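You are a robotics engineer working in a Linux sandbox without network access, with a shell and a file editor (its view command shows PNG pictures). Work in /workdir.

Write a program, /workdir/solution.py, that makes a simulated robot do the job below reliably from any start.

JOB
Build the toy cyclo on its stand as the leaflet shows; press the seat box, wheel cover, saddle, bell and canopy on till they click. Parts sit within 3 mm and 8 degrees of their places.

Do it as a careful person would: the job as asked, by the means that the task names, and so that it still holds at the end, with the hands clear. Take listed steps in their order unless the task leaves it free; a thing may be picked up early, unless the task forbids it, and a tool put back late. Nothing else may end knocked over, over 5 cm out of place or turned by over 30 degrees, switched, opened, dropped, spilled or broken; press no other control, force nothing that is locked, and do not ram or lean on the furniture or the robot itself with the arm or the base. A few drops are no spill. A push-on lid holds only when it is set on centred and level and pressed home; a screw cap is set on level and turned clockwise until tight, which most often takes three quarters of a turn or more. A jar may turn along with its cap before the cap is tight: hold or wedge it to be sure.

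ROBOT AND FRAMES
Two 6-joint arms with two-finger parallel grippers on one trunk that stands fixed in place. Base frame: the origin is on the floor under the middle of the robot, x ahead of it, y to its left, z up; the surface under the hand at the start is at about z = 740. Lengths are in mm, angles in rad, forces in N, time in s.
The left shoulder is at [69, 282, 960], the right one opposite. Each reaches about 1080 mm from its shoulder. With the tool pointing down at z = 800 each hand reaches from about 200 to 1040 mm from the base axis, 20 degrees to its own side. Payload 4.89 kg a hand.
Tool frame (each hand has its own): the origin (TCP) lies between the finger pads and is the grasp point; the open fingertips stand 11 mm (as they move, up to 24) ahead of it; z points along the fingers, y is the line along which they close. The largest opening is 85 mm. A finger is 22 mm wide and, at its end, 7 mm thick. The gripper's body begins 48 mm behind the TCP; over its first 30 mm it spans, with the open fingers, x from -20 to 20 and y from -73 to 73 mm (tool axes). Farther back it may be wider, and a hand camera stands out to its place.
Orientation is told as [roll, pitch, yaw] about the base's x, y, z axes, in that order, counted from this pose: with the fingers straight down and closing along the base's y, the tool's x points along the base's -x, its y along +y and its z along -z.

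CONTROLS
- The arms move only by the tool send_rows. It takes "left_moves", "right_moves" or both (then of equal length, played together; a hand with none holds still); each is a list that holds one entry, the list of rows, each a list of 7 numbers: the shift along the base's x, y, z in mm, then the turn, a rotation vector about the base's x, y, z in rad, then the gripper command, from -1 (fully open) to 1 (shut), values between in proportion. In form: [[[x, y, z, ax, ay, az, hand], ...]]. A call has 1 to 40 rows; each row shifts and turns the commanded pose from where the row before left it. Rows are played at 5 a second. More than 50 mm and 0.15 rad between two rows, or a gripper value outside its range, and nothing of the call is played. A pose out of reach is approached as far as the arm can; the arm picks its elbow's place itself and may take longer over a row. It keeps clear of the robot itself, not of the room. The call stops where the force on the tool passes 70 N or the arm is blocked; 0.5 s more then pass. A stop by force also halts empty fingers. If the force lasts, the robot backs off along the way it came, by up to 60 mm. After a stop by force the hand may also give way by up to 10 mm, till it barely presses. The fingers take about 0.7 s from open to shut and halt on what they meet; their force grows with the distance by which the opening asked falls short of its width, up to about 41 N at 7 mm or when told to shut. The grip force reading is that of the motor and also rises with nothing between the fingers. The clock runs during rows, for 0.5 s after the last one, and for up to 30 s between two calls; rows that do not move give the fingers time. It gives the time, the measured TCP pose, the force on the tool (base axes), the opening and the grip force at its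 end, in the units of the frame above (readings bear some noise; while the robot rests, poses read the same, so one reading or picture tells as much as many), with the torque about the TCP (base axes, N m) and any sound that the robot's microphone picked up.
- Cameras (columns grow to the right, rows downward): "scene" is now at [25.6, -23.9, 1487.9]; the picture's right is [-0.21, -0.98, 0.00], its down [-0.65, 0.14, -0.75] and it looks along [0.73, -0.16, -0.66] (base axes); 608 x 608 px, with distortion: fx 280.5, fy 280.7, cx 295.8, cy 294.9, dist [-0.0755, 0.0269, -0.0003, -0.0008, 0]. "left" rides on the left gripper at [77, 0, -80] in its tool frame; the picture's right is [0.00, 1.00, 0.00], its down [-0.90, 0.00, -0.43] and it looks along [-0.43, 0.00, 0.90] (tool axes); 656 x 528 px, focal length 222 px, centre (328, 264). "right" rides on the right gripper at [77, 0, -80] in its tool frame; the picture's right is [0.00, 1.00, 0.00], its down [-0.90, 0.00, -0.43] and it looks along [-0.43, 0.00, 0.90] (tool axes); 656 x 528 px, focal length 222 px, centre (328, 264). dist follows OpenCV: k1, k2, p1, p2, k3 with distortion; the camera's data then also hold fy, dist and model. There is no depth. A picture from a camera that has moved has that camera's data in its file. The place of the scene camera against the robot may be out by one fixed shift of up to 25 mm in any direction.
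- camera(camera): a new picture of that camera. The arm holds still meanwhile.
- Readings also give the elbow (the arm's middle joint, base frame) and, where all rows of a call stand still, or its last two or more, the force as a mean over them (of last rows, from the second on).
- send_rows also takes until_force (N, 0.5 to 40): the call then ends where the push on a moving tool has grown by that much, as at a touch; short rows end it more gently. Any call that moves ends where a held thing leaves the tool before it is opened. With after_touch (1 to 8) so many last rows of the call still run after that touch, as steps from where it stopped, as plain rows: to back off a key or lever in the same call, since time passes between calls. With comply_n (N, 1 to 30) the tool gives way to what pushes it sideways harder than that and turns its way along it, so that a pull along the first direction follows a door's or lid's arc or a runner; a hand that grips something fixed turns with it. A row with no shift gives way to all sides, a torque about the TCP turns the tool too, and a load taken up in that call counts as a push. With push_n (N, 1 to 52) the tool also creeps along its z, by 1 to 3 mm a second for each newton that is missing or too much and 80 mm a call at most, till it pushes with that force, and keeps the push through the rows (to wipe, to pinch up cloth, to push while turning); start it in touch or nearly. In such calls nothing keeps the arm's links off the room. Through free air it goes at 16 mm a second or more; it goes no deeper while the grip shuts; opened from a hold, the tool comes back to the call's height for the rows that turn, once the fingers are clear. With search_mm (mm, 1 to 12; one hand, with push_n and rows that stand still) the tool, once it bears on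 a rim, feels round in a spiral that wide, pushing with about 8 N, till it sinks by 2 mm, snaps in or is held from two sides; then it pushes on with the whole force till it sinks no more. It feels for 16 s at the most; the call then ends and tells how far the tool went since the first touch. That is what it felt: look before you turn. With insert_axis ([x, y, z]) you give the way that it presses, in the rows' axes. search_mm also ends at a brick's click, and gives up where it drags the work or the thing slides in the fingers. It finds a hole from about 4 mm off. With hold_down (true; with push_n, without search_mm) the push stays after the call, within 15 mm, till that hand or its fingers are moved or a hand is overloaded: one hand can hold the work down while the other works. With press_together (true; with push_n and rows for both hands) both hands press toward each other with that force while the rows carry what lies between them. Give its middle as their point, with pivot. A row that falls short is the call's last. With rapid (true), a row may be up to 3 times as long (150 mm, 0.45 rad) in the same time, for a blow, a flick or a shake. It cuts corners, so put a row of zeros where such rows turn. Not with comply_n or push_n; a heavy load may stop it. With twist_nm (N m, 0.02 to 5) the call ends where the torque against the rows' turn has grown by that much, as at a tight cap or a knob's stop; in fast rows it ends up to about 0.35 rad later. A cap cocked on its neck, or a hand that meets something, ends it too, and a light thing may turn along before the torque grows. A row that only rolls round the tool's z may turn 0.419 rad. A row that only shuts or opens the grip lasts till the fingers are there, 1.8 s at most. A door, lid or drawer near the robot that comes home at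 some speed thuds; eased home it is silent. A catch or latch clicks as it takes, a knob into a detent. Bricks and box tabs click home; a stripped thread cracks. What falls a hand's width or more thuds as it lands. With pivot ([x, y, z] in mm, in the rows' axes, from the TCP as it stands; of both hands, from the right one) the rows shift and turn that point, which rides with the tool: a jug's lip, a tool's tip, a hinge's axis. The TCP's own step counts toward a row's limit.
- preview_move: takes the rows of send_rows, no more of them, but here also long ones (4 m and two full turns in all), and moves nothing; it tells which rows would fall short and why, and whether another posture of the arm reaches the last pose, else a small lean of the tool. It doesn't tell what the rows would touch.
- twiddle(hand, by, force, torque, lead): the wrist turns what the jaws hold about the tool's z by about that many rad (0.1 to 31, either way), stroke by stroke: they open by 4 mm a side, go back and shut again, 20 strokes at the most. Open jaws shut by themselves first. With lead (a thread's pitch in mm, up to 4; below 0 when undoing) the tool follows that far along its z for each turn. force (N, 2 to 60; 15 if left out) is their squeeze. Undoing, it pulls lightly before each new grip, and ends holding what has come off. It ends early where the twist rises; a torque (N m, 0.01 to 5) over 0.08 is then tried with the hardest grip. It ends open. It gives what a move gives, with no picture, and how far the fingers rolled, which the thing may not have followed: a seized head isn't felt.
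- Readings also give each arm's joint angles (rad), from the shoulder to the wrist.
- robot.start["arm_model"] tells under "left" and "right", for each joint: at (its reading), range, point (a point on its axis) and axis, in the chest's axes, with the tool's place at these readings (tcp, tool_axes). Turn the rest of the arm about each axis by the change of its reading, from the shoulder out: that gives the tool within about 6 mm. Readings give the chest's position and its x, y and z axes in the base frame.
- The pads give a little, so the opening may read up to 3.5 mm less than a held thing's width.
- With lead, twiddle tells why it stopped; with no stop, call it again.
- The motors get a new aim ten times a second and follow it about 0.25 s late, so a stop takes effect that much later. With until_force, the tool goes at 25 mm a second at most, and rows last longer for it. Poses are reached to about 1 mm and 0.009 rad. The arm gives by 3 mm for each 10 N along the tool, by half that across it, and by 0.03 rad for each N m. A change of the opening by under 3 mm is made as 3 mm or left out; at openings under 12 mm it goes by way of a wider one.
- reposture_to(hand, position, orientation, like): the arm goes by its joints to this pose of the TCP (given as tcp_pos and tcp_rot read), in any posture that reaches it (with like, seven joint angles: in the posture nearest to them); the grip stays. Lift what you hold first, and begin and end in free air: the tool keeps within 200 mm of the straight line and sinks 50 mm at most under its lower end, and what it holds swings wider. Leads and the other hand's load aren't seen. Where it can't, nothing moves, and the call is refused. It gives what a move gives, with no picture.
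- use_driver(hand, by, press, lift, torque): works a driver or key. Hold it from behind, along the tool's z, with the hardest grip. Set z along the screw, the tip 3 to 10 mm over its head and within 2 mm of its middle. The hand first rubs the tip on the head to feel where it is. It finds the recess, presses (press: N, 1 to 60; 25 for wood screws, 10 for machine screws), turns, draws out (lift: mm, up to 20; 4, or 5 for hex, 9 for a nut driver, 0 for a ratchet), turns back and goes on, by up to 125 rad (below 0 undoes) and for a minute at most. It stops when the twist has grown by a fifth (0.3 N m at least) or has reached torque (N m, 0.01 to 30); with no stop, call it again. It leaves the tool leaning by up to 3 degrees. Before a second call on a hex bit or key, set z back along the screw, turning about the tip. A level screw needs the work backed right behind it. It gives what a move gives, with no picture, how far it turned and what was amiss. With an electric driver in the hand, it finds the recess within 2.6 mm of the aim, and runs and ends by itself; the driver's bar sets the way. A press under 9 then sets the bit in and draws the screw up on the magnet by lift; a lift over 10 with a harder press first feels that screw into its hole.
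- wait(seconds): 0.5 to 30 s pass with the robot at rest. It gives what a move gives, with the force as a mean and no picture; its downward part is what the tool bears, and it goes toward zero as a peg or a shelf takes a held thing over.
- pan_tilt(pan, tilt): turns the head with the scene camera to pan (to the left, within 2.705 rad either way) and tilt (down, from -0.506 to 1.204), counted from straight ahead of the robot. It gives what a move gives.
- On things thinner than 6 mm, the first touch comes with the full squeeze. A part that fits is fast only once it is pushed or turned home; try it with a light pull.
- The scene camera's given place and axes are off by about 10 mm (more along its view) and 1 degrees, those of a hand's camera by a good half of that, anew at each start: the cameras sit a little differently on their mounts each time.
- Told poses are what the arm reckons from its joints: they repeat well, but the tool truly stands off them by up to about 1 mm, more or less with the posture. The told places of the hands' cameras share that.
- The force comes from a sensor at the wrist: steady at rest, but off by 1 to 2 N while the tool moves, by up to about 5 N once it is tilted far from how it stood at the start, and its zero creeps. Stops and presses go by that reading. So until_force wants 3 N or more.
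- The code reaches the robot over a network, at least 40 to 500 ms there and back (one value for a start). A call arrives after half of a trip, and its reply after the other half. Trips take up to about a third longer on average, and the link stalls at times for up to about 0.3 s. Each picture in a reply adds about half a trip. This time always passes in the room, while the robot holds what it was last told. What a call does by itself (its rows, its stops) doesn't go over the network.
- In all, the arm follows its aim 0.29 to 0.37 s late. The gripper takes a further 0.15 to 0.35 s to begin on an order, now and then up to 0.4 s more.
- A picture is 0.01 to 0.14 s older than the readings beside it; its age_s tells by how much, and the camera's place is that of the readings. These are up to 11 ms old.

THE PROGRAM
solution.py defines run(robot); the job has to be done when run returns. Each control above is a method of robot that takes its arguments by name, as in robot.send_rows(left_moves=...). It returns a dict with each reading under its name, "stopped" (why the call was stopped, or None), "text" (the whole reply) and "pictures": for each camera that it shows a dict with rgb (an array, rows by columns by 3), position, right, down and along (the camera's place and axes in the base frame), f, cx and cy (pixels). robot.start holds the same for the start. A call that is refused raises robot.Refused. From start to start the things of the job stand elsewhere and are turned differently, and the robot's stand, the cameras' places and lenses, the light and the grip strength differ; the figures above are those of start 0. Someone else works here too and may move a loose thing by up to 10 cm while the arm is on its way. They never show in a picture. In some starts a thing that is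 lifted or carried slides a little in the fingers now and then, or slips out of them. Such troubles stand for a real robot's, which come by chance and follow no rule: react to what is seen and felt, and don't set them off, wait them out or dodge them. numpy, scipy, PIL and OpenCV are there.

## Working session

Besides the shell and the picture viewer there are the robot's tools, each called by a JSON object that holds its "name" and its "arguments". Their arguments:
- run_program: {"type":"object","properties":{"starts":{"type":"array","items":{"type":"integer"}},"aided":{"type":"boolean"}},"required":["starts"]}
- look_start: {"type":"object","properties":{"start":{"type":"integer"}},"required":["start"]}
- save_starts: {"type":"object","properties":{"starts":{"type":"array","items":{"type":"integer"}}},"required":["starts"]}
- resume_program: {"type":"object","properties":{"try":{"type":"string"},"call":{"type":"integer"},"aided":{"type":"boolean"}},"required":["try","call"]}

Start 0 reads:
time_s: 0.0
left_tcp_pos: [682.2, 327.5, 1016.7]
left_tcp_rot: [0.0, 0.0, 0.0]
left_contact_force: [0.0, 0.0, 0.0]
left_ft_torque: [0.0, 0.0, 0.0]
left_grip_width: 85.2
left_finger_force: 0.1
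left_joint angles: [-0.066, 0.326, 0.0, 1.513, 1.84, 1.571, -0.066]
left_elbow: [197.1, 422.0, 1362.9]
right_tcp_pos: [523.1, -201.3, 1022.1]
right_tcp_rot: [0.0, -0.002, 0.0]
right_contact_force: [0.0, 0.0, 0.0]
right_ft_torque: [0.0, 0.0, 0.0]
right_grip_width: 85.2
right_finger_force: 0.1
right_joint angles: [0.176, 0.049, 0.0, 1.834, 1.885, 1.571, 0.176]
right_elbow: [80.0, -408.9, 1384.0]
chest position: [0.2, -0.1, 960.0]
chest axes: [[1.0, 0.0, 0.0], [0.0, 1.0, 0.0], [0.0, 0.0, 1.0]]
head pan, tilt: [-0.211, 0.721]
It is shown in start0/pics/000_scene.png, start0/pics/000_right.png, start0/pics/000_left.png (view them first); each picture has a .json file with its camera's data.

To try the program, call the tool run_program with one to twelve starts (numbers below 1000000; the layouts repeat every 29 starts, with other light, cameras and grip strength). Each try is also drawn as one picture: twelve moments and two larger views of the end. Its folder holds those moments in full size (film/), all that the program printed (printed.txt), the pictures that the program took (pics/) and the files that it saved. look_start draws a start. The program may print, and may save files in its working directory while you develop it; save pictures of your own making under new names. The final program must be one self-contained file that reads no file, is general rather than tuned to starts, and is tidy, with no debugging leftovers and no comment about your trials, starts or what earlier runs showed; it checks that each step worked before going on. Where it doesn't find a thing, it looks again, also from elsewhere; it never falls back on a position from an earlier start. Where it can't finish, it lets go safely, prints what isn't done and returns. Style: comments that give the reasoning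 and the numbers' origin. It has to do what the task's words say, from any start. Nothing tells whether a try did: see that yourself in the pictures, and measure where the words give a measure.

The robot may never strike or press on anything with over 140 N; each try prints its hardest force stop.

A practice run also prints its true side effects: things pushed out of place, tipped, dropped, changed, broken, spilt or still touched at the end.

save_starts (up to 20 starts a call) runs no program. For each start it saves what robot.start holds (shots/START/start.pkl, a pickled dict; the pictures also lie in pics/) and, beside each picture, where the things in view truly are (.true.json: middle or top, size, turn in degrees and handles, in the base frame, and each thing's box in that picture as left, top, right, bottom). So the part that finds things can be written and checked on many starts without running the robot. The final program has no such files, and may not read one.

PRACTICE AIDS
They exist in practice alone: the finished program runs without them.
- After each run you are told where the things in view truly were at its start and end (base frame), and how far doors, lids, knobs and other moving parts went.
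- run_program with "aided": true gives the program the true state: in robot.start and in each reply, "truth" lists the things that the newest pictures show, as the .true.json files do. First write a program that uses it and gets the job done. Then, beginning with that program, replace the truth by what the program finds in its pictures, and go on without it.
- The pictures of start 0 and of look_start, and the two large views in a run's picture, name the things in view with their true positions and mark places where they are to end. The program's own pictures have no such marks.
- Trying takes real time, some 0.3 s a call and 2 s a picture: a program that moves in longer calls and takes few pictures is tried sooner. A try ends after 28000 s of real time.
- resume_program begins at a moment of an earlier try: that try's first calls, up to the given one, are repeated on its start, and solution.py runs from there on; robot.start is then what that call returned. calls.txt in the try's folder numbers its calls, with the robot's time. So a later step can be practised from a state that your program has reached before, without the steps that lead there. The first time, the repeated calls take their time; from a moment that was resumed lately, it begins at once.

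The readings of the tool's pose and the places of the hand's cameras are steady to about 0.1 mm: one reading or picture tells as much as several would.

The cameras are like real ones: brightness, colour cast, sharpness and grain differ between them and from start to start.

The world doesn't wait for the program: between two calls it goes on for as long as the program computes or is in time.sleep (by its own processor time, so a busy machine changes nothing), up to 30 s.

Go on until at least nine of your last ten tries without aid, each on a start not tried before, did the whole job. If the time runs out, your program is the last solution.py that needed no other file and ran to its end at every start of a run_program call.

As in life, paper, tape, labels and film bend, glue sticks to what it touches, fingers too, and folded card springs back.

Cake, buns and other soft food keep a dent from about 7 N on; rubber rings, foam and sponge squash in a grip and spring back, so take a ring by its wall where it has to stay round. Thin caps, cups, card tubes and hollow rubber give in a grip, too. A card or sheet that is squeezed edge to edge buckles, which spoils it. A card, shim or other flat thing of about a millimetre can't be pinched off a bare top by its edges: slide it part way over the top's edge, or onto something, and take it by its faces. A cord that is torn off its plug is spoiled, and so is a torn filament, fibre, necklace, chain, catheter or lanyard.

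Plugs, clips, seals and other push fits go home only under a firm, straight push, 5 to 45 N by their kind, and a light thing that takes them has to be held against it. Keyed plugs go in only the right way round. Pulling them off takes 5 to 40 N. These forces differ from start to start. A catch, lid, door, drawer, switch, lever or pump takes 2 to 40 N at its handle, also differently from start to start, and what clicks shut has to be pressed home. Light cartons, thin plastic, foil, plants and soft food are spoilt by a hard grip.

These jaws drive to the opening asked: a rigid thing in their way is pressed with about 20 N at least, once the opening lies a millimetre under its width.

```bash
cd /workdir; ls -laR . | head -50; cat start0/pics/*.json; nproc; free -g; python3 -c "import cv2, scipy, numpy; print(cv2.__version__, scipy.__version__, numpy.__version__)"; python3 --version; pip list 2>/dev/null
```

```text
.:
total 16
drwxr-xr-x  4 agent agent 4096 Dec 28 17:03 .
drwxr-xr-x 22 root  root  4096 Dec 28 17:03 ..
drwxr-xr-x  2 agent agent 4096 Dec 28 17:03 pics
drwxr-xr-x  3 agent agent 4096 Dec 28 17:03 start0

./pics:
total 8
drwxr-xr-x 2 agent agent 4096 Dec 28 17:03 .
drwxr-xr-x 4 agent agent 4096 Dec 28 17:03 ..

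./start0:
total 12
drwxr-xr-x 3 agent agent 4096 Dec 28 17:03 .
drwxr-xr-x 4 agent agent 4096 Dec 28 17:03 ..
drwxr-xr-x 2 agent agent 4096 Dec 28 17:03 pics

./start0/pics:
total 1276
drwxr-xr-x 2 agent agent   4096 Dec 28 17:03 .
drwxr-xr-x 3 agent agent   4096 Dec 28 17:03 ..
-rw-r--r-- 1 agent agent    194 Jan  1  1970 000_left.json
-rw-r--r-- 1 agent agent 459952 Jan  1  1970 000_left.png
-rw-r--r-- 1 agent agent    194 Jan  1  1970 000_right.json
-rw-r--r-- 1 agent agent 375281 Jan  1  1970 000_right.png
-rw-r--r-- 1 agent agent    276 Jan  1  1970 000_scene.json
-rw-r--r-- 1 agent agent 444973 Jan  1  1970 000_scene.png
{"position": [605.4, 327.6, 1096.2], "right": [-0.0005, 1.0, 0.0013], "down": [0.9018, -0.0001, 0.4321], "along": [0.4321, 0.0014, -0.9018], "f": 221.9, "cx": 328.0, "cy": 264.0, "age_s": 0.013}{"position": [446.1, -201.5, 1101.5], "right": [-0.0007, 1.0, 0.0007], "down": [0.9016, 0.0003, 0.4325], "along": [0.4325, 0.0009, -0.9016], "f": 221.9, "cx": 328.0, "cy": 264.0, "age_s": 0.023}{"position": [25.6, -23.9, 1487.9], "right": [-0.2094, -0.9778, 0.0], "down": [-0.6458, 0.1383, -0.7508], "along": [0.7342, -0.1572, -0.6605], "f": 280.5, "cx": 295.8, "cy": 294.9, "fy": 280.7, "dist": [-0.0755, 0.0269, -0.0003, -0.0008, 0], "model": "radial", "age_s": 0.045}2
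               total        used        free      shared  buff/cache   available
Mem:               3           0           3           0           0           3
Swap:              0           0           0
4.12.0 1.16.1 2.3.5
Python 3.13.15
```

View /workdir/start0/pics/000_scene.png

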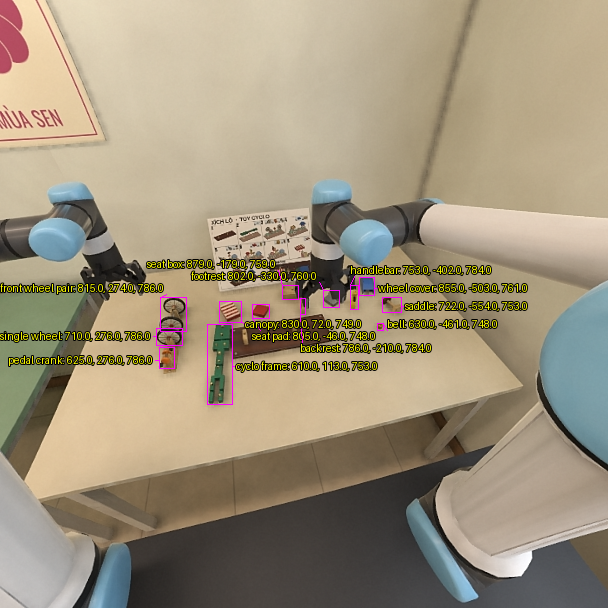

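View /workdir/start0/pics/000_right.png

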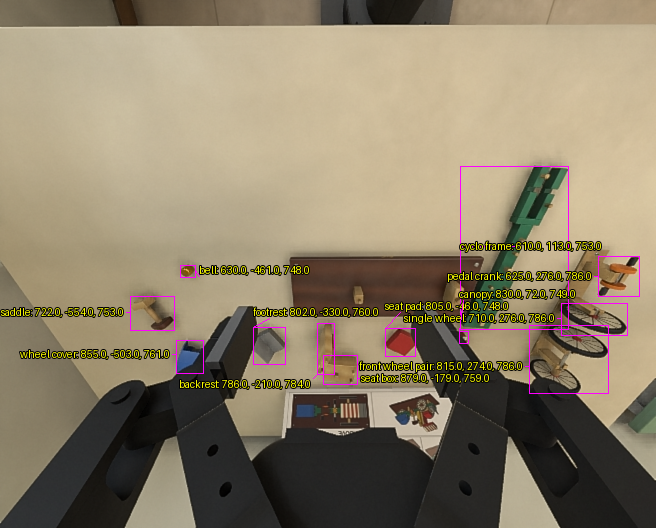

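View /workdir/start0/pics/000_left.png

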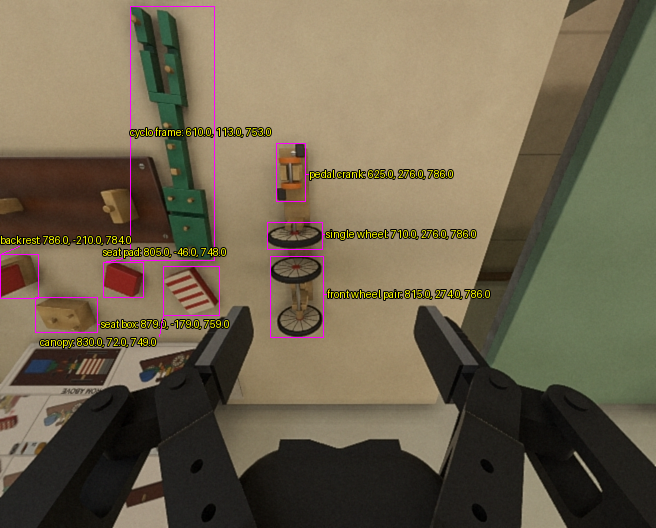

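{"name": "save_starts", "arguments": {"starts": [0,1,2,3,4,5,6,7,8,9,10,11,12,13,14,15,16,17,18,19]}}

```text
shots/0: start.pkl, pics/000_scene.true.json, pics/000_right.true.json, pics/000_left.true.json
shots/1: start.pkl, pics/000_scene.true.json, pics/000_right.true.json, pics/000_left.true.json
shots/2: start.pkl, pics/000_scene.true.json, pics/000_right.true.json, pics/000_left.true.json
shots/3: start.pkl, pics/000_scene.true.json, pics/000_right.true.json, pics/000_left.true.json
shots/4: start.pkl, pics/000_scene.true.json, pics/000_right.true.json, pics/000_left.true.json
shots/5: start.pkl, pics/000_scene.true.json, pics/000_right.true.json, pics/000_left.true.json
shots/6: start.pkl, pics/000_scene.true.json, pics/000_right.true.json, pics/000_left.true.json
shots/7: start.pkl, pics/000_scene.true.json, pics/000_right.true.json, pics/000_left.true.json
shots/8: start.pkl, pics/000_scene.true.json, pics/000_right.true.json, pics/000_left.true.json
shots/9: start.pkl, pics/000_scene.true.json, pics/000_right.true.json, pics/000_left.true.json
shots/10: start.pkl, pics/000_scene.true.json, pics/000_right.true.json, pics/000_left.true.json
shots/11: start.pkl, pics/000_scene.true.json, pics/000_right.true.json, pics/000_left.true.json
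shots/12: start.pkl, pics/000_scene.true.json, pics/000_right.true.json, pics/000_left.true.json
shots/13: start.pkl, pics/000_scene.true.json, pics/000_right.true.json, pics/000_left.true.json
shots/14: start.pkl, pics/000_scene.true.json, pics/000_right.true.json, pics/000_left.true.json
shots/15: start.pkl, pics/000_scene.true.json, pics/000_right.true.json, pics/000_left.true.json
shots/16: start.pkl, pics/000_scene.true.json, pics/000_right.true.json, pics/000_left.true.json
shots/17: start.pkl, pics/000_scene.true.json, pics/000_right.true.json, pics/000_left.true.json
shots/18: start.pkl, pics/000_scene.true.json, pics/000_right.true.json, pics/000_left.true.json
shots/19: start.pkl, pics/000_scene.true.json, pics/000_right.true.json, pics/000_left.true.json
```

{"name": "look_start", "arguments": {"start": 1}}

```text
time_s: 0.0
left_tcp_pos: [628.6, 387.6, 1059.6]
left_tcp_rot: [0.0, 0.0, 0.0]
left_contact_force: [0.0, 0.0, 0.0]
left_ft_torque: [0.0, 0.0, 0.0]
left_grip_width: 85.2
left_finger_force: 0.1
left_joint angles: [-0.182, 0.164, 0.0, 1.607, 1.77, 1.571, -0.18]
left_elbow: [129.0, 426.1, 1378.9]
right_tcp_pos: [542.9, -140.3, 1062.6]
right_tcp_rot: [0.0, 0.0, 0.0]
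right_contact_force: [0.0, 0.0, 0.0]
right_ft_torque: [0.0, 0.0, 0.0]
right_grip_width: 85.2
right_finger_force: 0.0
right_joint angles: [0.283, 0.134, 0.0, 1.632, 1.766, 1.571, 0.283]
right_elbow: [112.8, -397.1, 1380.9]
chest position: [-0.1, -0.1, 959.9]
chest axes: [[1.0, 0.0, 0.0], [0.0, 1.0, 0.0], [0.0, 0.0, 1.0]]
head pan, tilt: [0.033, 0.852]
pictures: runs/002_start1/pics/000_scene.png, runs/002_start1/pics/000_right.png, runs/002_start1/pics/000_left.png
```

```bash
cd /workdir; cat shots/0/pics/000_scene.true.json; echo; python3 -c "
import pickle
d=pickle.load(open('shots/0/start.pkl','rb'))
for k,v in d.items():
    if k=='pictures':
        for c,p in v.items():
            print(c,{a:(b if a!='rgb' else b.shape) for a,b in p.items()})
    else: print(k,v)
"
```

```text
{"time_s": 0.0, "things": [{"name": "cyclo frame", "centre": [610.0, 113.0, 753.0], "size": [303.0, 54.0, 26.0], "yaw": 174.0, "tilt": 0, "foot_top_z": [740.0, 766.0], "box": [207, 324, 232, 404]}, {"name": "front wheel pair", "centre": [815.0, 274.0, 786.0], "size": [80.0, 110.0, 80.0], "yaw": -90.0, "tilt": 15, "foot_top_z": [737.0, 835.0], "box": [160, 297, 186, 331]}, {"name": "pedal crank", "centre": [625.0, 276.0, 786.0], "size": [40.0, 68.0, 28.0], "yaw": -90.0, "tilt": 15, "foot_top_z": [767.0, 805.0], "box": [159, 347, 174, 368]}, {"name": "single wheel", "centre": [710.0, 276.0, 786.0], "size": [80.0, 40.0, 80.0], "yaw": -90.0, "tilt": 15, "foot_top_z": [737.0, 835.0], "box": [156, 328, 182, 345]}, {"name": "footrest", "centre": [802.0, -330.0, 760.0], "size": [40.0, 54.0, 40.0], "yaw": 121.0, "tilt": 0, "foot_top_z": [740.0, 780.0], "box": [323, 290, 339, 307]}, {"name": "handlebar", "centre": [753.0, -402.0, 784.0], "size": [20.0, 84.0, 89.0], "yaw": -113.0, "tilt": 0, "foot_top_z":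 [740.0, 829.0], "box": [350, 285, 358, 309]}, {"name": "seat pad", "centre": [805.0, -46.0, 748.0], "size": [50.0, 50.0, 17.0], "yaw": -30.0, "tilt": 0, "foot_top_z": [740.0, 757.0], "box": [252, 304, 269, 318]}, {"name": "backrest", "centre": [786.0, -210.0, 784.0], "size": [19.0, 54.0, 89.0], "yaw": -107.0, "tilt": 0, "foot_top_z": [740.0, 829.0], "box": [300, 298, 305, 314]}, {"name": "seat box", "centre": [879.0, -179.0, 759.0], "size": [68.0, 54.0, 38.0], "yaw": 82.0, "tilt": 0, "foot_top_z": [740.0, 778.0], "box": [282, 285, 298, 299]}, {"name": "wheel cover", "centre": [855.0, -503.0, 761.0], "size": [94.0, 47.0, 43.0], "yaw": 166.0, "tilt": 0, "foot_top_z": [740.0, 782.0], "box": [359, 277, 374, 295]}, {"name": "saddle", "centre": [722.0, -554.0, 753.0], "size": [44.0, 30.0, 68.0], "yaw": 111.0, "tilt": 90, "foot_top_z": [734.0, 772.0], "box": [382, 297, 401, 312]}, {"name": "bell", "centre": [630.0, -461.0, 748.0], "size": [18.0, 18.0, 16.0], "yaw": 117.0, "tilt": 0, "foot_top_z": [740.0, 756.0], "box": [377, 323, 383, 330]}, {"name": "canopy", "centre": [830.0, 72.0, 749.0], "size": [82.0, 54.0, 19.0], "yaw": 20.0, "tilt": 0, "foot_top_z": [740.0, 759.0], "box": [219, 301, 241, 322]}]}
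stopped None
text time_s: 0.0
left_tcp_pos: [682.2, 327.5, 1016.7]
left_tcp_rot: [0.0, 0.0, 0.0]
left_contact_force: [0.0, 0.0, 0.0]
left_ft_torque: [0.0, 0.0, 0.0]
left_grip_width: 85.2
left_finger_force: 0.1
left_joint angles: [-0.066, 0.326, 0.0, 1.513, 1.84, 1.571, -0.066]
left_elbow: [197.1, 422.0, 1362.9]
right_tcp_pos: [523.1, -201.3, 1022.1]
right_tcp_rot: [0.0, -0.002, 0.0]
right_contact_force: [0.0, 0.0, 0.0]
right_ft_torque: [0.0, 0.0, 0.0]
right_grip_width: 85.2
right_finger_force: 0.1
right_joint angles: [0.176, 0.049, 0.0, 1.834, 1.885, 1.571, 0.176]
right_elbow: [80.0, -408.9, 1384.0]
chest position: [0.2, -0.1, 960.0]
chest axes: [[1.0, 0.0, 0.0], [0.0, 1.0, 0.0], [0.0, 0.0, 1.0]]
head pan, tilt: [-0.211, 0.721]
time_s 0.0
left_tcp_pos [682.2, 327.5, 1016.7]
left_tcp_rot [0.0, 0.0, 0.0]
left_contact_force [0.0, 0.0, 0.0]
left_ft_torque [0.0, 0.0, 0.0]
left_grip_width 85.2
left_finger_force 0.1
left_joint angles [-0.066, 0.326, 0.0, 1.513, 1.84, 1.571, -0.066]
left_elbow [197.1, 422.0, 1362.9]
right_tcp_pos [523.1, -201.3, 1022.1]
right_tcp_rot [0.0, -0.002, 0.0]
right_contact_force [0.0, 0.0, 0.0]
right_ft_torque [0.0, 0.0, 0.0]
right_grip_width 85.2
right_finger_force 0.1
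right_joint angles [0.176, 0.049, 0.0, 1.834, 1.885, 1.571, 0.176]
right_elbow [80.0, -408.9, 1384.0]
chest position [0.2, -0.1, 960.0]
chest axes [[1.0, 0.0, 0.0], [0.0, 1.0, 0.0], [0.0, 0.0, 1.0]]
head pan, tilt [-0.211, 0.721]
scene {'position': array([  25.6,  -23.9, 1487.9]), 'right': array([-0.2094, -0.9778,  0.    ]), 'down': array([-0.6458,  0.1383, -0.7508]), 'along': array([ 0.7342, -0.1572, -0.6605]), 'f': 280.5, 'cx': 295.8, 'cy': 294.9, 'fy': 280.7, 'dist': array([-0.0755,  0.0269, -0.0003, -0.0008,  0.    ]), 'model': 'radial', 'age_s': 0.045, 'rgb': (608, 608, 3)}
right {'position': array([ 446.1, -201.5, 1101.5]), 'right': array([-7.e-04,  1.e+00,  7.e-04]), 'down': array([9.016e-01, 3.000e-04, 4.325e-01]), 'along': array([ 4.325e-01,  9.000e-04, -9.016e-01]), 'f': 221.9, 'cx': 328.0, 'cy': 264.0, 'age_s': 0.023, 'rgb': (528, 656, 3)}
left {'position': array([ 605.4,  327.6, 1096.2]), 'right': array([-5.0e-04,  1.0e+00,  1.3e-03]), 'down': array([ 9.018e-01, -1.000e-04,  4.321e-01]), 'along': array([ 0.4321,  0.0014, -0.9018]), 'f': 221.9, 'cx': 328.0, 'cy': 264.0, 'age_s': 0.013, 'rgb': (528, 656, 3)}
arm_model {'left': {'at': [-0.06667, 0.3269, 0.0, 1.51233, 1.8401, 1.57149, -0.06702], 'range': [[-2.96706, 2.96706], [-1.65806, 1.95477], [0.0, 0.0], [0.03491, 2.86234], [-1.15192, 4.76475], [-2.96706, 2.96706], [-3.05433, 3.05433]], 'point': [[60.0, 420.0, 0.0], [69.2, 282.3, 0.0], [69.2, 282.3, 0.0], [196.6, 422.1, 402.5], [573.7, 447.3, 298.5], [582.2, 320.6, 298.5], [682.1, 327.3, 198.6]], 'axis': [[0.0, 0.0, -1.0], [-0.0667, 0.9978, 0.0], [0.0, 0.0, 0.0], [-0.0667, 0.9978, 0.0], [0.0667, -0.9978, 0.0], [0.9978, 0.0667, 0.0009], [-0.0008, -0.0007, 1.0]], 'slides': [False, False, False, False, False, False, False], 'tcp': [682.2, 327.4, 56.6], 'tool_axes':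 [[-1.0, 0.0003, -0.0008], [0.0003, 1.0, 0.0007], [0.0008, 0.0007, -1.0]]}, 'right': {'at': [0.17628, 0.04957, 0.0, 1.83364, 1.88426, 1.57097, 0.17645], 'range': [[-2.96706, 2.96706], [-1.65806, 1.95477], [0.0, 0.0], [0.03491, 2.86234], [-1.15192, 4.76475], [-2.96706, 2.96706], [-3.05433, 3.05433]], 'point': [[60.0, -420.0, 0.0], [35.8, -284.1, 0.0], [35.8, -284.1, 0.0], [79.5, -409.4, 424.5], [446.8, -344.0, 304.0], [424.5, -219.0, 304.0], [523.1, -201.4, 204.1]], 'axis': [[0.0, 0.0, 1.0], [-0.1754, 0.9845, 0.0], [0.0, 0.0, 0.0], [-0.1754, 0.9845, 0.0], [0.1754, -0.9845, 0.0], [-0.9845, -0.1754, -0.001], [0.0011, 0.0001, -1.0]], 'slides': [False, False, False, False, False, False, False], 'tcp': [523.2, -201.4, 62.1], 'tool_axes': [[-1.0, 0.0002, -0.0011], [0.0002, 1.0, 0.0001], [0.0011, 0.0001, -1.0]]}}
```

View /workdir/runs/002_start1/pics/000_scene.png

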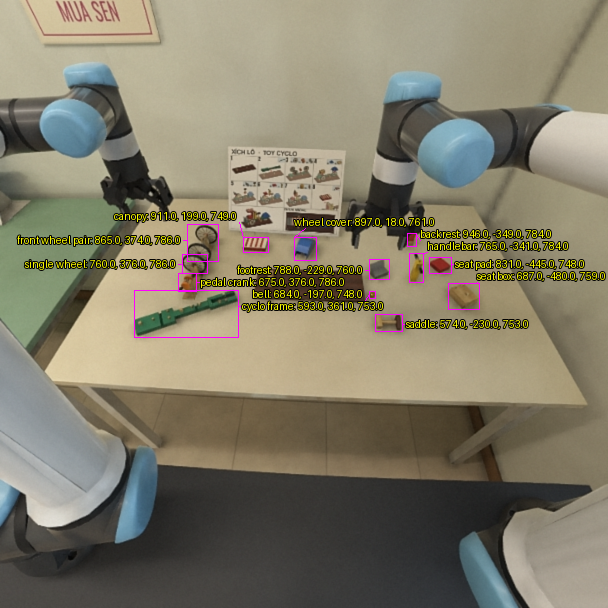

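{"name": "save_starts", "arguments": {"starts": [20,21,22,23,24,25,26,27,28]}}

```text
shots/20: start.pkl, pics/000_scene.true.json, pics/000_right.true.json, pics/000_left.true.json
shots/21: start.pkl, pics/000_scene.true.json, pics/000_right.true.json, pics/000_left.true.json
shots/22: start.pkl, pics/000_scene.true.json, pics/000_right.true.json, pics/000_left.true.json
shots/23: start.pkl, pics/000_scene.true.json, pics/000_right.true.json, pics/000_left.true.json
shots/24: start.pkl, pics/000_scene.true.json, pics/000_right.true.json, pics/000_left.true.json
shots/25: start.pkl, pics/000_scene.true.json, pics/000_right.true.json, pics/000_left.true.json
shots/26: start.pkl, pics/000_scene.true.json, pics/000_right.true.json, pics/000_left.true.json
shots/27: start.pkl, pics/000_scene.true.json, pics/000_right.true.json, pics/000_left.true.json
shots/28: start.pkl, pics/000_scene.true.json, pics/000_right.true.json, pics/000_left.true.json
```

```bash
cd /workdir; cat > tab.py <<'E'
import json,glob,collections,pickle
T=collections.defaultdict(dict)
for s in range(29):
    for f in glob.glob(f'shots/{s}/pics/*.true.json'):
        for t in json.load(open(f))['things']:
            T[t['name']][s]=t
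for n in T:
    print(n)
    print('  '+' | '.join(f"{s}:{int(t['centre'][0])},{int(t['centre'][1])},{int(t['centre'][2])} {int(t['yaw'])}/{t['tilt']}" for s,t in sorted(T[n].items())))
    print('  sizes',set(tuple(t['size']) for t in T[n].values()), set(tuple(t['foot_top_z']) for t in T[n].values()))
E
sleep 20; python3 tab.py
```

```text
cyclo frame
  0:610,113,753 174/0 | 1:593,361,753 -63/0 | 2:636,250,753 160/0 | 3:488,177,753 -84/0 | 4:493,109,753 -149/0 | 5:461,168,753 28/0 | 6:631,245,753 -6/0 | 7:941,79,753 -87/0 | 8:852,159,753 7/0 | 9:540,220,753 135/0 | 10:570,181,753 -164/0 | 11:668,25,753 -123/0 | 12:767,155,753 -18/0 | 13:742,149,753 9/0 | 14:837,246,753 14/0 | 15:694,119,753 -166/0 | 16:347,132,753 105/0 | 17:545,64,753 -175/0 | 18:485,64,753 -150/0 | 19:425,137,753 12/0 | 20:774,221,753 -1/0 | 21:571,41,753 43/0 | 22:925,169,753 4/0 | 23:551,203,753 18/0 | 24:551,155,753 172/0 | 25:714,210,753 -167/0 | 26:641,241,753 -9/0 | 27:694,205,753 -3/0 | 28:666,154,753 -2/0
  sizes {(303.0, 54.0, 26.0)} {(740.0, 766.0)}
front wheel pair
  0:815,274,786 -90/15 | 1:865,374,786 -90/15 | 2:715,424,786 -90/15 | 3:765,374,786 -90/15 | 4:815,324,786 -90/15 | 5:715,374,786 -90/15 | 6:765,374,786 -90/15 | 7:865,425,786 -90/15 | 8:915,274,786 -90/15 | 9:815,224,786 -90/15 | 10:865,324,786 -90/15 | 11:915,224,786 -90/15 | 12:815,324,786 -90/15 | 13:865,274,786 -90/15 | 14:865,374,786 -90/15 | 15:915,274,786 -90/15 | 16:715,325,786 -90/15 | 17:715,225,786 -90/15 | 18:815,274,786 -90/15 | 19:715,324,786 -90/15 | 20:815,324,786 -90/15 | 21:865,274,786 -90/15 | 22:965,275,786 -90/15 | 23:765,374,786 -90/15 | 24:815,274,786 -90/15 | 25:865,374,786 -90/15 | 26:765,374,786 -90/15 | 27:765,324,786 -90/15 | 28:765,325,786 -90/15
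  sizes {(80.0, 110.0, 80.0)} {(737.0, 835.0)}
pedal crank
  0:625,276,786 -90/15 | 1:675,376,786 -90/15 | 2:525,426,786 -90/15 | 3:575,376,786 -90/15 | 4:625,326,786 -90/15 | 5:525,376,786 -90/15 | 6:575,376,786 -90/15 | 7:675,426,786 -90/15 | 8:725,276,786 -90/15 | 9:625,226,786 -90/15 | 10:675,326,786 -90/15 | 11:725,226,786 -90/15 | 12:625,326,786 -90/15 | 13:675,276,786 -90/15 | 14:675,376,786 -90/15 | 15:725,276,786 -90/15 | 16:525,326,786 -90/15 | 17:525,226,786 -90/15 | 18:625,276,786 -90/15 | 19:525,326,786 -90/15 | 20:625,326,786 -90/15 | 21:675,276,786 -90/15 | 22:775,276,786 -90/15 | 23:575,376,786 -90/15 | 24:625,276,786 -90/15 | 25:675,376,786 -90/15 | 26:575,376,786 -90/15 | 27:575,326,786 -90/15 | 28:575,326,786 -90/15
  sizes {(40.0, 68.0, 28.0)} {(767.0, 805.0)}
single wheel
  0:710,276,786 -90/15 | 1:760,376,786 -90/15 | 2:610,426,786 -90/15 | 3:660,376,786 -90/15 | 4:710,326,786 -90/15 | 5:610,376,786 -90/15 | 6:660,376,786 -90/15 | 7:760,426,786 -90/15 | 8:810,276,786 -90/15 | 9:710,226,786 -90/15 | 10:760,326,786 -90/15 | 11:810,226,786 -90/15 | 12:710,326,786 -90/15 | 13:760,276,786 -90/15 | 14:760,376,786 -90/15 | 15:810,276,786 -90/15 | 16:610,326,786 -90/15 | 17:610,226,786 -90/15 | 18:710,276,786 -90/15 | 19:610,326,786 -90/15 | 20:710,326,786 -90/15 | 21:760,276,786 -90/15 | 22:860,276,786 -90/15 | 23:660,376,786 -90/15 | 24:710,276,786 -90/15 | 25:760,376,786 -90/15 | 26:660,376,786 -90/15 | 27:660,326,786 -90/15 | 28:660,326,786 -90/15
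  sizes {(80.0, 40.0, 80.0)} {(737.0, 835.0)}
footrest
  0:802,-330,760 121/0 | 1:788,-229,760 -151/0 | 2:598,-207,760 -82/0 | 3:892,-225,760 -55/0 | 4:770,-107,760 155/0 | 5:716,259,760 -76/0 | 6:655,-277,760 -133/0 | 7:549,-18,760 -151/0 | 8:739,-458,760 9/0 | 9:771,-300,760 -109/0 | 10:908,-323,760 170/0 | 11:944,-23,760 -26/0 | 12:512,-119,760 -40/0 | 13:788,-330,760 165/0 | 14:934,-10,760 170/0 | 15:962,-278,760 -51/0 | 16:791,91,760 -171/0 | 17:710,-403,760 27/0 | 18:778,132,760 -10/0 | 19:869,-384,760 -115/0 | 20:822,-316,760 -152/0 | 21:767,-377,760 87/0 | 22:648,-122,760 83/0 | 23:766,-102,760 104/0 | 24:828,-344,760 -12/0 | 25:925,65,760 8/0 | 26:838,5,760 -75/0 | 27:499,-117,760 22/0 | 28:752,-210,760 163/0
  sizes {(40.0, 54.0, 40.0)} {(740.0, 780.0)}
handlebar
  0:753,-402,784 -113/0 | 1:765,-341,784 -89/0 | 2:536,-268,784 -103/0 | 3:667,-397,784 -72/0 | 4:835,-316,784 -88/0 | 5:544,-392,784 -98/0 | 6:625,-365,784 -123/0 | 7:911,-212,784 -94/0 | 8:832,-450,784 -127/0 | 9:618,-413,784 -59/0 | 10:726,-322,784 -71/0 | 11:931,-517,784 -95/0 | 12:749,-416,784 -69/0 | 13:830,-394,784 -93/0 | 14:736,-341,784 -70/0 | 15:733,-357,784 -105/0 | 16:717,-409,784 -101/0 | 17:504,-475,784 -100/0 | 18:803,-437,784 -88/0 | 19:681,-296,784 -61/0 | 20:654,-391,784 -96/0 | 21:711,-519,784 -62/0 | 22:811,-507,784 -109/0 | 23:610,-263,784 -108/0 | 24:762,-418,784 -81/0 | 25:904,-286,784 -112/0 | 26:803,-299,784 -105/0 | 27:650,-335,784 -116/0 | 28:628,-394,784 -95/0
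  sizes {(20.0, 84.0, 89.0)} {(740.0, 829.0)}
seat pad
  0:805,-46,748 -30/0 | 1:831,-445,748 -149/0 | 2:767,-204,748 173/0 | 3:913,-357,748 124/0 | 4:728,-295,748 -130/0 | 5:872,-225,748 60/0 | 6:831,-43,748 79/0 | 7:847,50,748 -41/0 | 8:961,-123,748 -32/0 | 9:817,-154,748 105/0 | 10:897,77,748 -2/0 | 11:675,-307,748 87/0 | 12:791,-202,748 -133/0 | 13:866,-62,748 49/0 | 14:842,-47,748 103/0 | 15:616,-211,748 -58/0 | 16:511,-430,748 -93/0 | 17:685,-206,748 56/0 | 18:879,-49,748 165/0 | 19:425,-232,748 137/0 | 20:538,-468,748 -92/0 | 21:890,-363,748 8/0 | 22:743,-344,748 -25/0 | 23:620,-421,748 0/0 | 24:810,-488,748 107/0 | 25:810,-439,748 43/0 | 26:768,-109,748 42/0 | 27:800,-158,748 -102/0 | 28:692,-498,748 -88/0
  sizes {(50.0, 50.0, 17.0)} {(740.0, 757.0)}
backrest
  0:786,-210,784 -107/0 | 1:946,-349,784 0/0 | 2:679,-193,784 127/0 | 3:708,-313,784 136/0 | 4:619,-279,784 76/0 | 5:659,-207,784 -113/0 | 6:724,38,784 39/0 | 7:746,-245,784 -121/0 | 8:721,-306,784 0/0 | 9:751,-418,784 -135/0 | 10:847,-45,784 -55/0 | 11:978,-328,784 17/0 | 12:813,-275,784 -116/0 | 13:827,-263,784 -115/0 | 14:878,-238,784 -41/0 | 15:653,-293,784 -128/0 | 16:431,-303,784 66/0 | 17:656,-581,784 -142/0 | 18:760,-304,784 -84/0 | 19:738,-446,784 151/0 | 20:613,-264,784 -83/0 | 21:562,-388,784 106/0 | 22:611,-198,784 -1/0 | 23:799,-331,784 -141/0 | 24:483,-270,784 12/0 | 25:935,-159,784 136/0 | 26:624,-288,784 167/0 | 27:429,-154,784 -168/0 | 28:827,-300,784 -154/0
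  sizes {(19.0, 54.0, 89.0)} {(740.0, 829.0)}
seat box
  0:879,-179,759 82/0 | 1:687,-480,759 24/0 | 2:419,-15,759 -161/0 | 3:738,-226,759 99/0 | 4:578,-420,759 -125/0 | 5:348,-371,759 76/0 | 6:666,-459,759 127/0 | 7:841,-82,759 68/0 | 8:636,-249,759 -6/0 | 9:484,-380,759 156/0 | 10:942,-188,759 -147/0 | 11:894,-399,759 -49/0 | 12:545,-321,759 48/0 | 13:999,-384,759 32/0 | 14:950,-425,759 -94/0 | 15:904,-157,759 -59/0 | 16:524,-330,759 174/0 | 17:442,-324,759 13/0 | 18:660,-607,759 52/0 | 19:598,-483,759 -126/0 | 20:809,-96,759 -87/0 | 21:880,-195,759 -12/0 | 22:940,-354,759 65/0 | 23:467,-376,759 109/0 | 24:555,-171,759 80/0 | 25:841,-132,759 93/0 | 26:431,-273,759 107/0 | 27:540,-425,759 -143/0 | 28:456,-94,759 65/0
  sizes {(68.0, 54.0, 38.0)} {(740.0, 778.0)}
wheel cover
  0:855,-503,761 166/0 | 1:897,18,761 -20/0 | 2:446,-347,761 -156/0 | 3:780,40,761 30/0 | 4:540,-180,761 163/0 | 5:744,-83,761 -164/0 | 6:455,-377,761 -133/0 | 7:673,-349,761 -98/0 | 8:789,-594,761 -75/0 | 9:590,-518,761 -173/0 | 10:546,-82,761 79/0 | 11:901,-133,761 -169/0 | 12:896,-370,761 77/0 | 13:610,-254,761 111/0 | 14:496,-412,761 45/0 | 15:785,-444,761 136/0 | 16:724,-306,761 -29/0 | 17:776,-245,761 -86/0 | 18:511,-278,761 -155/0 | 19:370,-83,761 173/0 | 20:565,-145,761 -79/0 | 21:663,-353,761 148/0 | 22:928,-212,761 -95/0 | 23:497,-142,761 76/0 | 24:731,-339,761 91/0 | 25:619,-180,761 -45/0 | 26:580,-404,761 -52/0 | 27:844,-297,761 -66/0 | 28:588,-578,761 -147/0
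  sizes {(94.0, 47.0, 43.0)} {(740.0, 782.0)}
saddle
  0:722,-554,753 111/90 | 1:574,-230,753 1/90 | 2:638,-408,753 -30/90 | 3:570,-272,753 -19/90 | 4:877,-151,753 31/90 | 5:790,-417,753 -3/90 | 6:840,-137,753 58/90 | 7:622,-143,753 144/90 | 8:958,-326,753 -83/90 | 9:835,-561,753 136/90 | 10:630,-201,753 -173/90 | 11:873,-674,753 84/90 | 12:520,-222,753 -113/90 | 13:687,-473,753 -23/90 | 14:605,-474,753 167/90 | 15:853,-272,753 140/90 | 16:630,-528,753 46/90 | 17:542,-573,753 -98/90 | 18:743,-383,753 -88/90 | 19:525,-319,753 23/90 | 20:764,-467,753 120/90 | 21:617,-206,753 -28/90 | 22:931,-493,753 147/90 | 23:426,-267,753 -78/90 | 24:542,-501,753 -1/90 | 25:529,-59,753 66/90 | 26:710,-257,753 161/90 | 27:519,-233,753 86/89 | 28:446,-260,753 -175/90
  sizes {(44.0, 30.0, 68.0)} {(734.0, 772.0)}
bell
  0:630,-461,748 117/0 | 1:684,-197,748 101/0 | 2:711,-298,748 36/0 | 3:828,-289,748 46/0 | 4:918,-234,748 -41/0 | 5:433,-357,748 -116/0 | 6:795,-386,748 -128/0 | 7:928,-302,748 -126/0 | 8:886,-242,748 -151/0 | 9:746,-476,748 -74/0 | 10:653,-283,748 -130/0 | 11:716,-577,748 -137/0 | 12:695,-244,748 -162/0 | 13:789,-469,748 12/0 | 14:669,-224,748 9/0 | 15:800,-574,748 46/0 | 16:366,-183,748 -71/0 | 17:500,-521,748 -80/0 | 18:891,-338,748 9/0 | 19:647,-135,748 -10/0 | 20:942,-414,748 39/0 | 21:887,-464,748 48/0 | 22:985,-268,748 175/0 | 23:699,-327,748 54/0 | 24:660,-604,748 154/0 | 25:813,-212,748 135/0 | 26:427,-183,748 172/0 | 27:622,-279,748 108/0 | 28:565,-243,748 -64/0
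  sizes {(18.0, 18.0, 16.0)} {(740.0, 756.0)}
canopy
  0:830,72,749 20/0 | 1:911,199,749 -93/0 | 2:684,39,749 -84/0 | 3:463,-45,749 -35/0 | 4:785,187,749 -144/0 | 5:695,25,749 -101/0 | 6:416,3,749 69/0 | 7:590,204,749 -114/0 | 8:950,-1,749 97/0 | 9:773,106,749 -117/0 | 10:937,174,749 -112/0 | 11:966,89,749 -4/0 | 12:841,-51,749 140/0 | 13:560,-54,749 87/0 | 14:559,28,749 120/0 | 15:927,55,749 166/0 | 16:740,-190,749 121/0 | 17:726,-95,749 47/0 | 18:861,-252,749 95/0 | 19:682,93,749 77/0 | 20:543,102,749 -2/0 | 21:868,-72,749 54/0 | 22:934,5,749 177/0 | 23:752,185,749 92/0 | 24:794,-6,749 -93/0 | 25:549,57,749 87/0 | 26:756,89,749 -9/0 | 27:469,56,749 -11/0 | 28:790,-14,749 123/0
  sizes {(82.0, 54.0, 19.0)} {(740.0, 759.0)}
leaflet
  2:927,-11,873 -95/0 | 3:1008,45,873 -89/0 | 9:1004,-235,873 -101/0
  sizes {(420.0, 193.0, 265.0)} {(740.0, 1005.0)}
```

```bash
cd /workdir; mkdir -p v; cat > mont.py <<'E'
import pickle, numpy as np, cv2
for k,rng in enumerate([range(0,12),range(12,24),range(24,29)]):
    ims=[]
    for s in rng:
        d=pickle.load(open(f'shots/{s}/start.pkl','rb'))
        im=d['pictures']['scene']['rgb'][120:460,40:560][:,:,::-1].copy()
        cv2.putText(im,str(s),(5,20),0,0.7,(0,0,255),2)
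        ims.append(im)
    while len(ims)%3: ims.append(np.zeros_like(ims[0]))
    cv2.imwrite(f'v/m{k}.png',np.vstack([np.hstack(ims[i:i+3]) for i in range(0,len(ims),3)]))
E
python3 mont.py
```

```text
(no output)
```

View /workdir/v/m0.png

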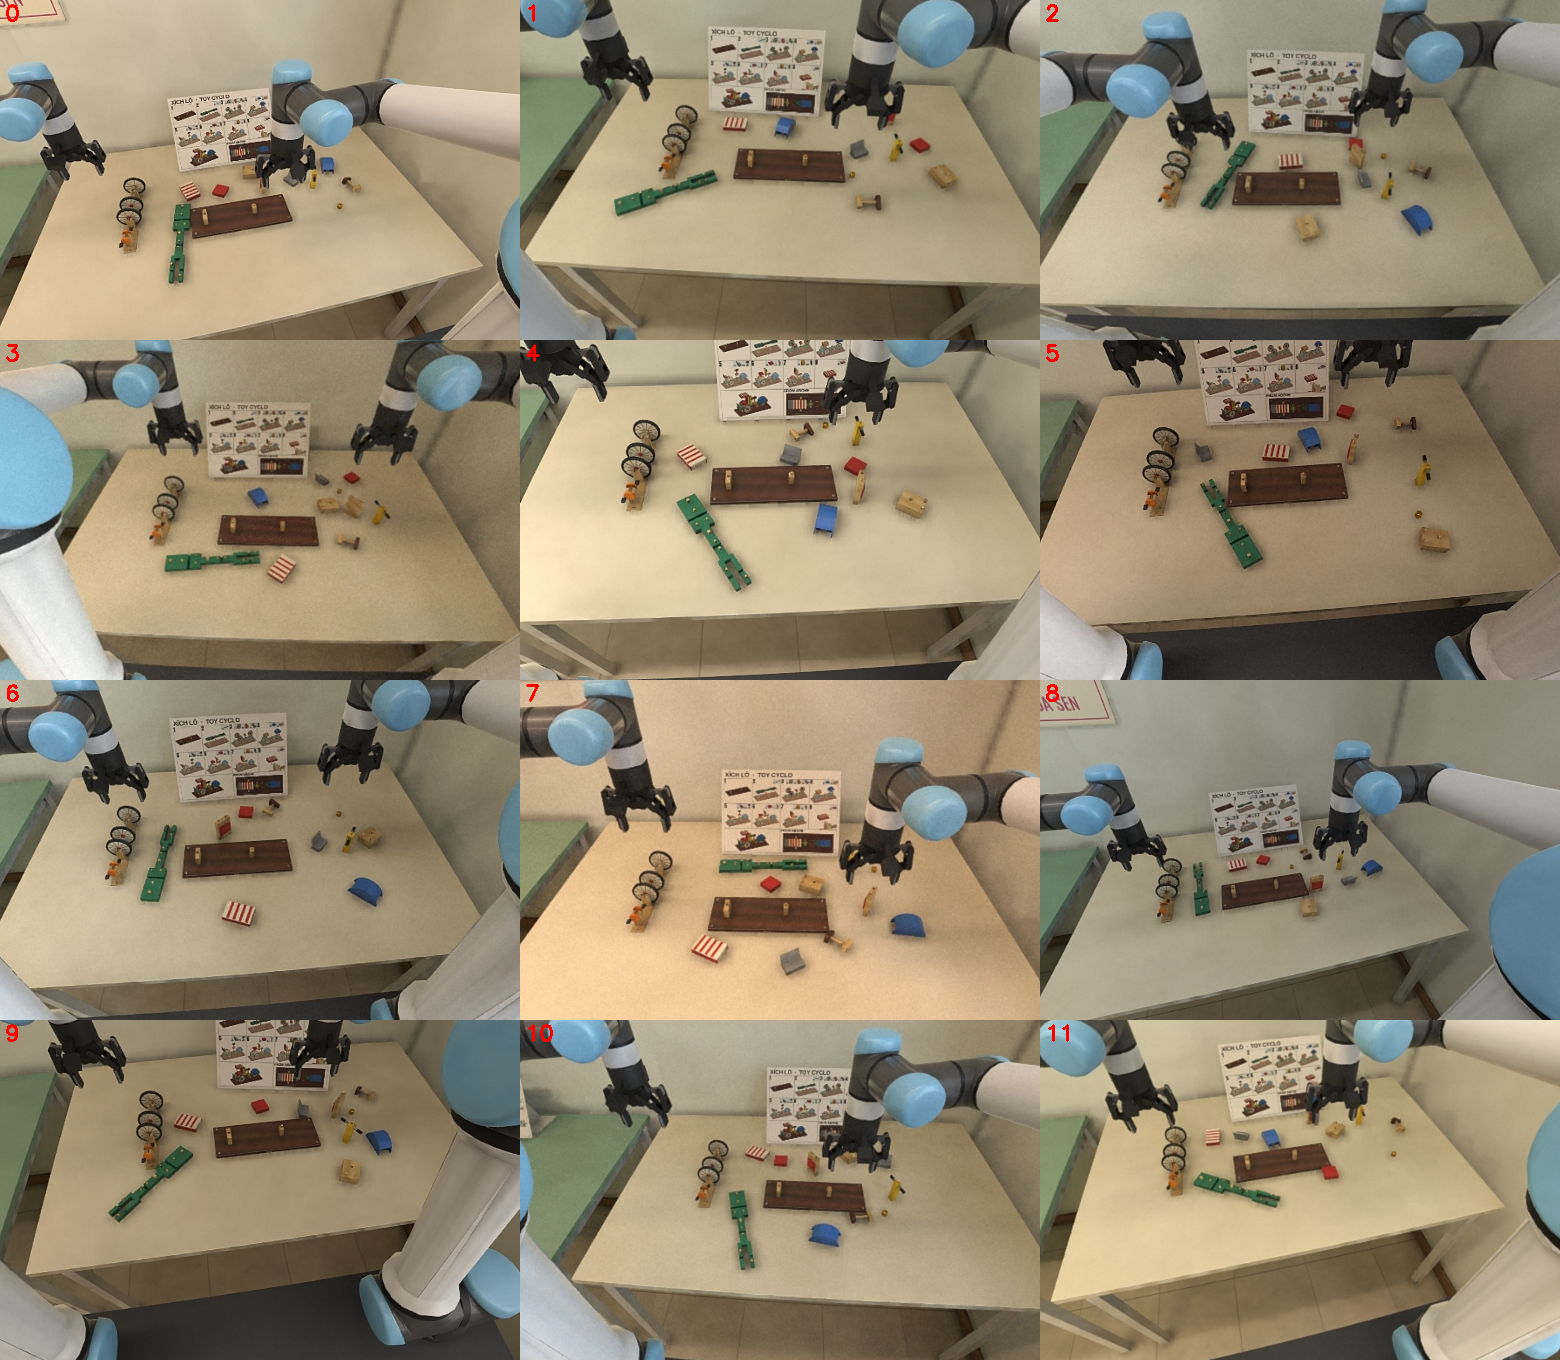

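```bash
cd /workdir; cat > lib0.py <<'E'
import numpy as np, cv2, pickle
from scipy.spatial.transform import Rotation as Rot
R0=np.diag([-1.,1,-1])
def rpy2R(r): return Rot.from_euler('xyz',r).as_matrix()@R0
def R2rpy(R): return Rot.from_matrix(R@R0.T).as_euler('xyz')
def Rz(a): return Rot.from_rotvec([0,0,a]).as_matrix()
def Ry(a): return Rot.from_rotvec([0,a,0]).as_matrix()
def Rx(a): return Rot.from_rotvec([a,0,0]).as_matrix()
CAM=np.array([77,0,-80.])
class Arm:
    def __init__(s,robot,side):
        s.r=robot; s.side=side; s.g=-1; s.read(robot.start); s.n=0
    def read(s,d):
        s.d=d; s.p=np.array(d[s.side+'_tcp_pos']); s.R=rpy2R(d[s.side+'_tcp_rot'])
    def rows(s,p,R,step=45,ang=0.14):
        dp=np.array(p)-s.p; rv=Rot.from_matrix(R@s.R.T).as_rotvec()
        n=int(max(1,np.ceil(np.linalg.norm(dp)/step),np.ceil(np.linalg.norm(rv)/ang)))
        return [[*map(float,dp/n),*map(float,rv/n),s.g]]*n
    def send(s,rows,**k):
        d=s.r.send_rows(**{s.side+'_moves':[rows]},**k); s.read(d)
        if d['stopped']: print('STOP',d['stopped'])
        return d
    def go(s,p,R=None,step=45,**k):
        R=s.R if R is None else R
        rows=s.rows(p,R,step)
        for i in range(0,len(rows),40): d=s.send(rows[i:i+40],**k)
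        return d
    def pic(s,name=None):
        d=s.r.camera(camera=s.side)
        if name: pickle.dump(d,open(name+'.pkl','wb'))
        return d
E
cat > p1.py <<'E'
def run(robot):
    L=Arm(robot,'left'); A=Arm(robot,'right')
    print(robot.start.get('truth'))
    # leaflet centre
    c=np.array([927,-11,873.]); yaw=np.radians(-5)
    fw=Rz(yaw)@[1,0,0]; lf=Rz(yaw)@[0,1,0]
    R=Rz(yaw)@Ry(-1.0)@R0
    A.go([600,-150,1100],R)
    camp=c-fw*260+[0,0,90]
    d=A.go(camp-R@CAM,R); print(d['text']); print(d.keys())
    d=A.pic('a0'); print(d['text'])
    camp=c-fw*260+[0,0,90]-lf*80
    d=A.go(camp-R@CAM,R)
    A.pic('a1')
    camp=c-fw*260+[0,0,90]+lf*80
    d=A.go(camp-R@CAM,R)
    A.pic('a2')
E
cat lib0.py p1.py > solution.py
```

```text
(no output)
```

{"name": "run_program", "arguments": {"starts": [2], "aided": true}}

```text
start 2: the program ran to its end; ended at 10 s after 7 calls; force stops 0; side effects: none; picture: runs/004_start2/film.png
truly, at the start (base frame, mm): cyclo frame middle [636.0, 250.0, 753.0], turned 160.0 degrees; front wheel pair middle [715.0, 424.0, 786.0], turned -90.0 degrees; pedal crank middle [525.0, 426.0, 786.0], turned -90.0 degrees; single wheel middle [610.0, 426.0, 786.0], turned -90.0 degrees; footrest middle [598.0, -207.0, 760.0], turned -82.0 degrees; handlebar middle [536.0, -268.0, 784.0], turned -103.0 degrees; seat pad middle [767.0, -204.0, 748.0], turned 173.0 degrees; backrest middle [679.0, -193.0, 784.0], turned 127.0 degrees; seat box middle [419.0, -15.0, 759.0], turned -161.0 degrees; wheel cover middle [446.0, -347.0, 761.0], turned -156.0 degrees; saddle middle [638.0, -408.0, 753.0], turned -30.0 degrees; bell middle [711.0, -298.0, 748.0], turned 36.0 degrees; canopy middle [684.0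, 39.0, 749.0], turned -84.0 degrees; leaflet middle [927.0, -11.0, 873.0], turned -95.0 degrees
truly, at the end (base frame, mm): cyclo frame middle [636.0, 250.0, 753.0], turned 160.0 degrees; front wheel pair middle [715.0, 424.0, 786.0], turned -90.0 degrees; pedal crank middle [525.0, 426.0, 786.0], turned -90.0 degrees; single wheel middle [610.0, 426.0, 786.0], turned -90.0 degrees; footrest middle [598.0, -207.0, 760.0], turned -82.0 degrees; handlebar middle [536.0, -268.0, 784.0], turned -103.0 degrees; seat pad middle [767.0, -204.0, 748.0], turned 173.0 degrees; backrest middle [679.0, -193.0, 784.0], turned 127.0 degrees; seat box middle [419.0, -15.0, 759.0], turned -161.0 degrees; canopy middle [684.0, 39.0, 749.0], turned -84.0 degrees; leaflet middle [927.0, -11.0, 873.0], turned -95.0 degrees
36.0, -268.0, 784.0], 'size': [20.0, 84.0, 89.0], 'yaw': -103.0, 'tilt': 0, 'foot_top_z': [740.0, 829.0]}, {'name': 'seat pad', 'centre': [767.0, -204.0, 748.0], 'size': [50.0, 50.0, 17.0], 'yaw': 173.0, 'tilt': 0, 'foot_top_z': [740.0, 757.0]}, {'name': 'backrest', 'centre': [679.0, -193.0, 784.0], 'size': [19.0, 54.0, 89.0], 'yaw': 127.0, 'tilt': 0, 'foot_top_z': [740.0, 829.0]}, {'name': 'seat box', 'centre': [419.0, -15.0, 759.0], 'size': [68.0, 54.0, 38.0], 'yaw': -161.0, 'tilt': 0, 'foot_top_z': [740.0, 778.0]}, {'name': 'wheel cover', 'centre': [446.0, -347.0, 761.0], 'size': [94.0, 47.0, 43.0], 'yaw': -156.0, 'tilt': 0, 'foot_top_z': [740.0, 782.0]}, {'name': 'saddle', 'centre': [638.0, -408.0, 753.0], 'size': [44.0, 30.0, 68.0], 'yaw': -30.0, 'tilt': 90, 'foot_top_z': [734.0, 772.0]}, {'name': 'bell', 'centre': [711.0, -298.0, 748.0], 'size': [18.0, 18.0, 16.0], 'yaw': 36.0, 'tilt': 0, 'foot_top_z': [740.0, 756.0]}, {'name': 'canopy', 'centre': [684.0, 39.0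, 749.0], 'size': [82.0, 54.0, 19.0], 'yaw': -84.0, 'tilt': 0, 'foot_top_z': [740.0, 759.0]}, {'name': 'leaflet', 'centre': [927.0, -11.0, 873.0], 'size': [420.0, 193.0, 265.0], 'yaw': -95.0, 'tilt': 0, 'foot_top_z': [740.0, 1005.0]}]
time_s: 4.7
left_tcp_pos: [510.3, 232.9, 1005.1]
left_tcp_rot: [0.0, 0.0, 0.0]
left_contact_force: [-0.1, 0.5, -0.5]
left_ft_torque: [-0.06, 0.0, 0.01]
left_grip_width: 85.2
left_finger_force: 0.1
left_joint angles: [0.117, 0.005, 0.0, 1.927, 1.93, 1.571, 0.115]
left_elbow: [61.0, 412.9, 1385.0]
right_tcp_pos: [775.8, 2.6, 984.1]
right_tcp_rot: [-0.007, -1.002, -0.086]
right_contact_force: [-1.1, -3.1, -5.0]
right_ft_torque: [0.11, -0.67, 0.33]
right_grip_width: 85.2
right_finger_force: 0.1
right_joint angles: [0.511, 0.747, 0.0, 1.47, 3.128, 2.07, 0.353]
right_elbow: [309.1, -272.0, 1272.0]
right joints allow a turn about the tool's z of: [2.618, -3.316]
chest position: [0.0, 0.2, 960.1]
chest axes: [[1.0, 0.0001, -0.0001], [-0.0001, 1.0, -0.0001], [0.0001, 0.0001, 1.0]]
head pan, tilt: [0.012, 0.901]
dict_keys(['stopped', 'text', 'time_s', 'left_tcp_pos', 'left_tcp_rot', 'left_contact_force', 'left_ft_torque', 'left_grip_width', 'left_finger_force', 'left_joint angles', 'left_elbow', 'right_tcp_pos', 'right_tcp_rot', 'right_contact_force', 'right_ft_torque', 'right_grip_width', 'right_finger_force', 'right_joint angles', 'right_elbow', "right joints allow a turn about the tool's z of", 'chest position', 'chest axes', 'head pan, tilt', 'truth', 'pictures'])
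taken
```

```bash
cd /workdir; ls -R runs/004_start2; cat runs/004_start2/calls.txt
```

```text
runs/004_start2:
a0.pkl
a1.pkl
a2.pkl
calls.txt
film
film.png
pics
printed.txt
solution.py

runs/004_start2/film:
00_0s.png
01_0s.png
02_0s.png
03_7s.png
04_7s.png
05_7s.png
06_7s.png
07_7s.png
08_7s.png
09_10s.png
10_10s.png
11_10s.png

runs/004_start2/pics:
000_left.json
000_left.png
000_right.json
000_right.png
000_scene.json
000_scene.png
003_right.json
003_right.png
006_right.json
006_right.png
008_right.json
008_right.png
1 2.5 s send_rows
2 4.7 s send_rows
3 5.0 s camera
4 6.6 s send_rows
5 6.9 s camera
6 9.8 s send_rows
7 10.2 s camera
```

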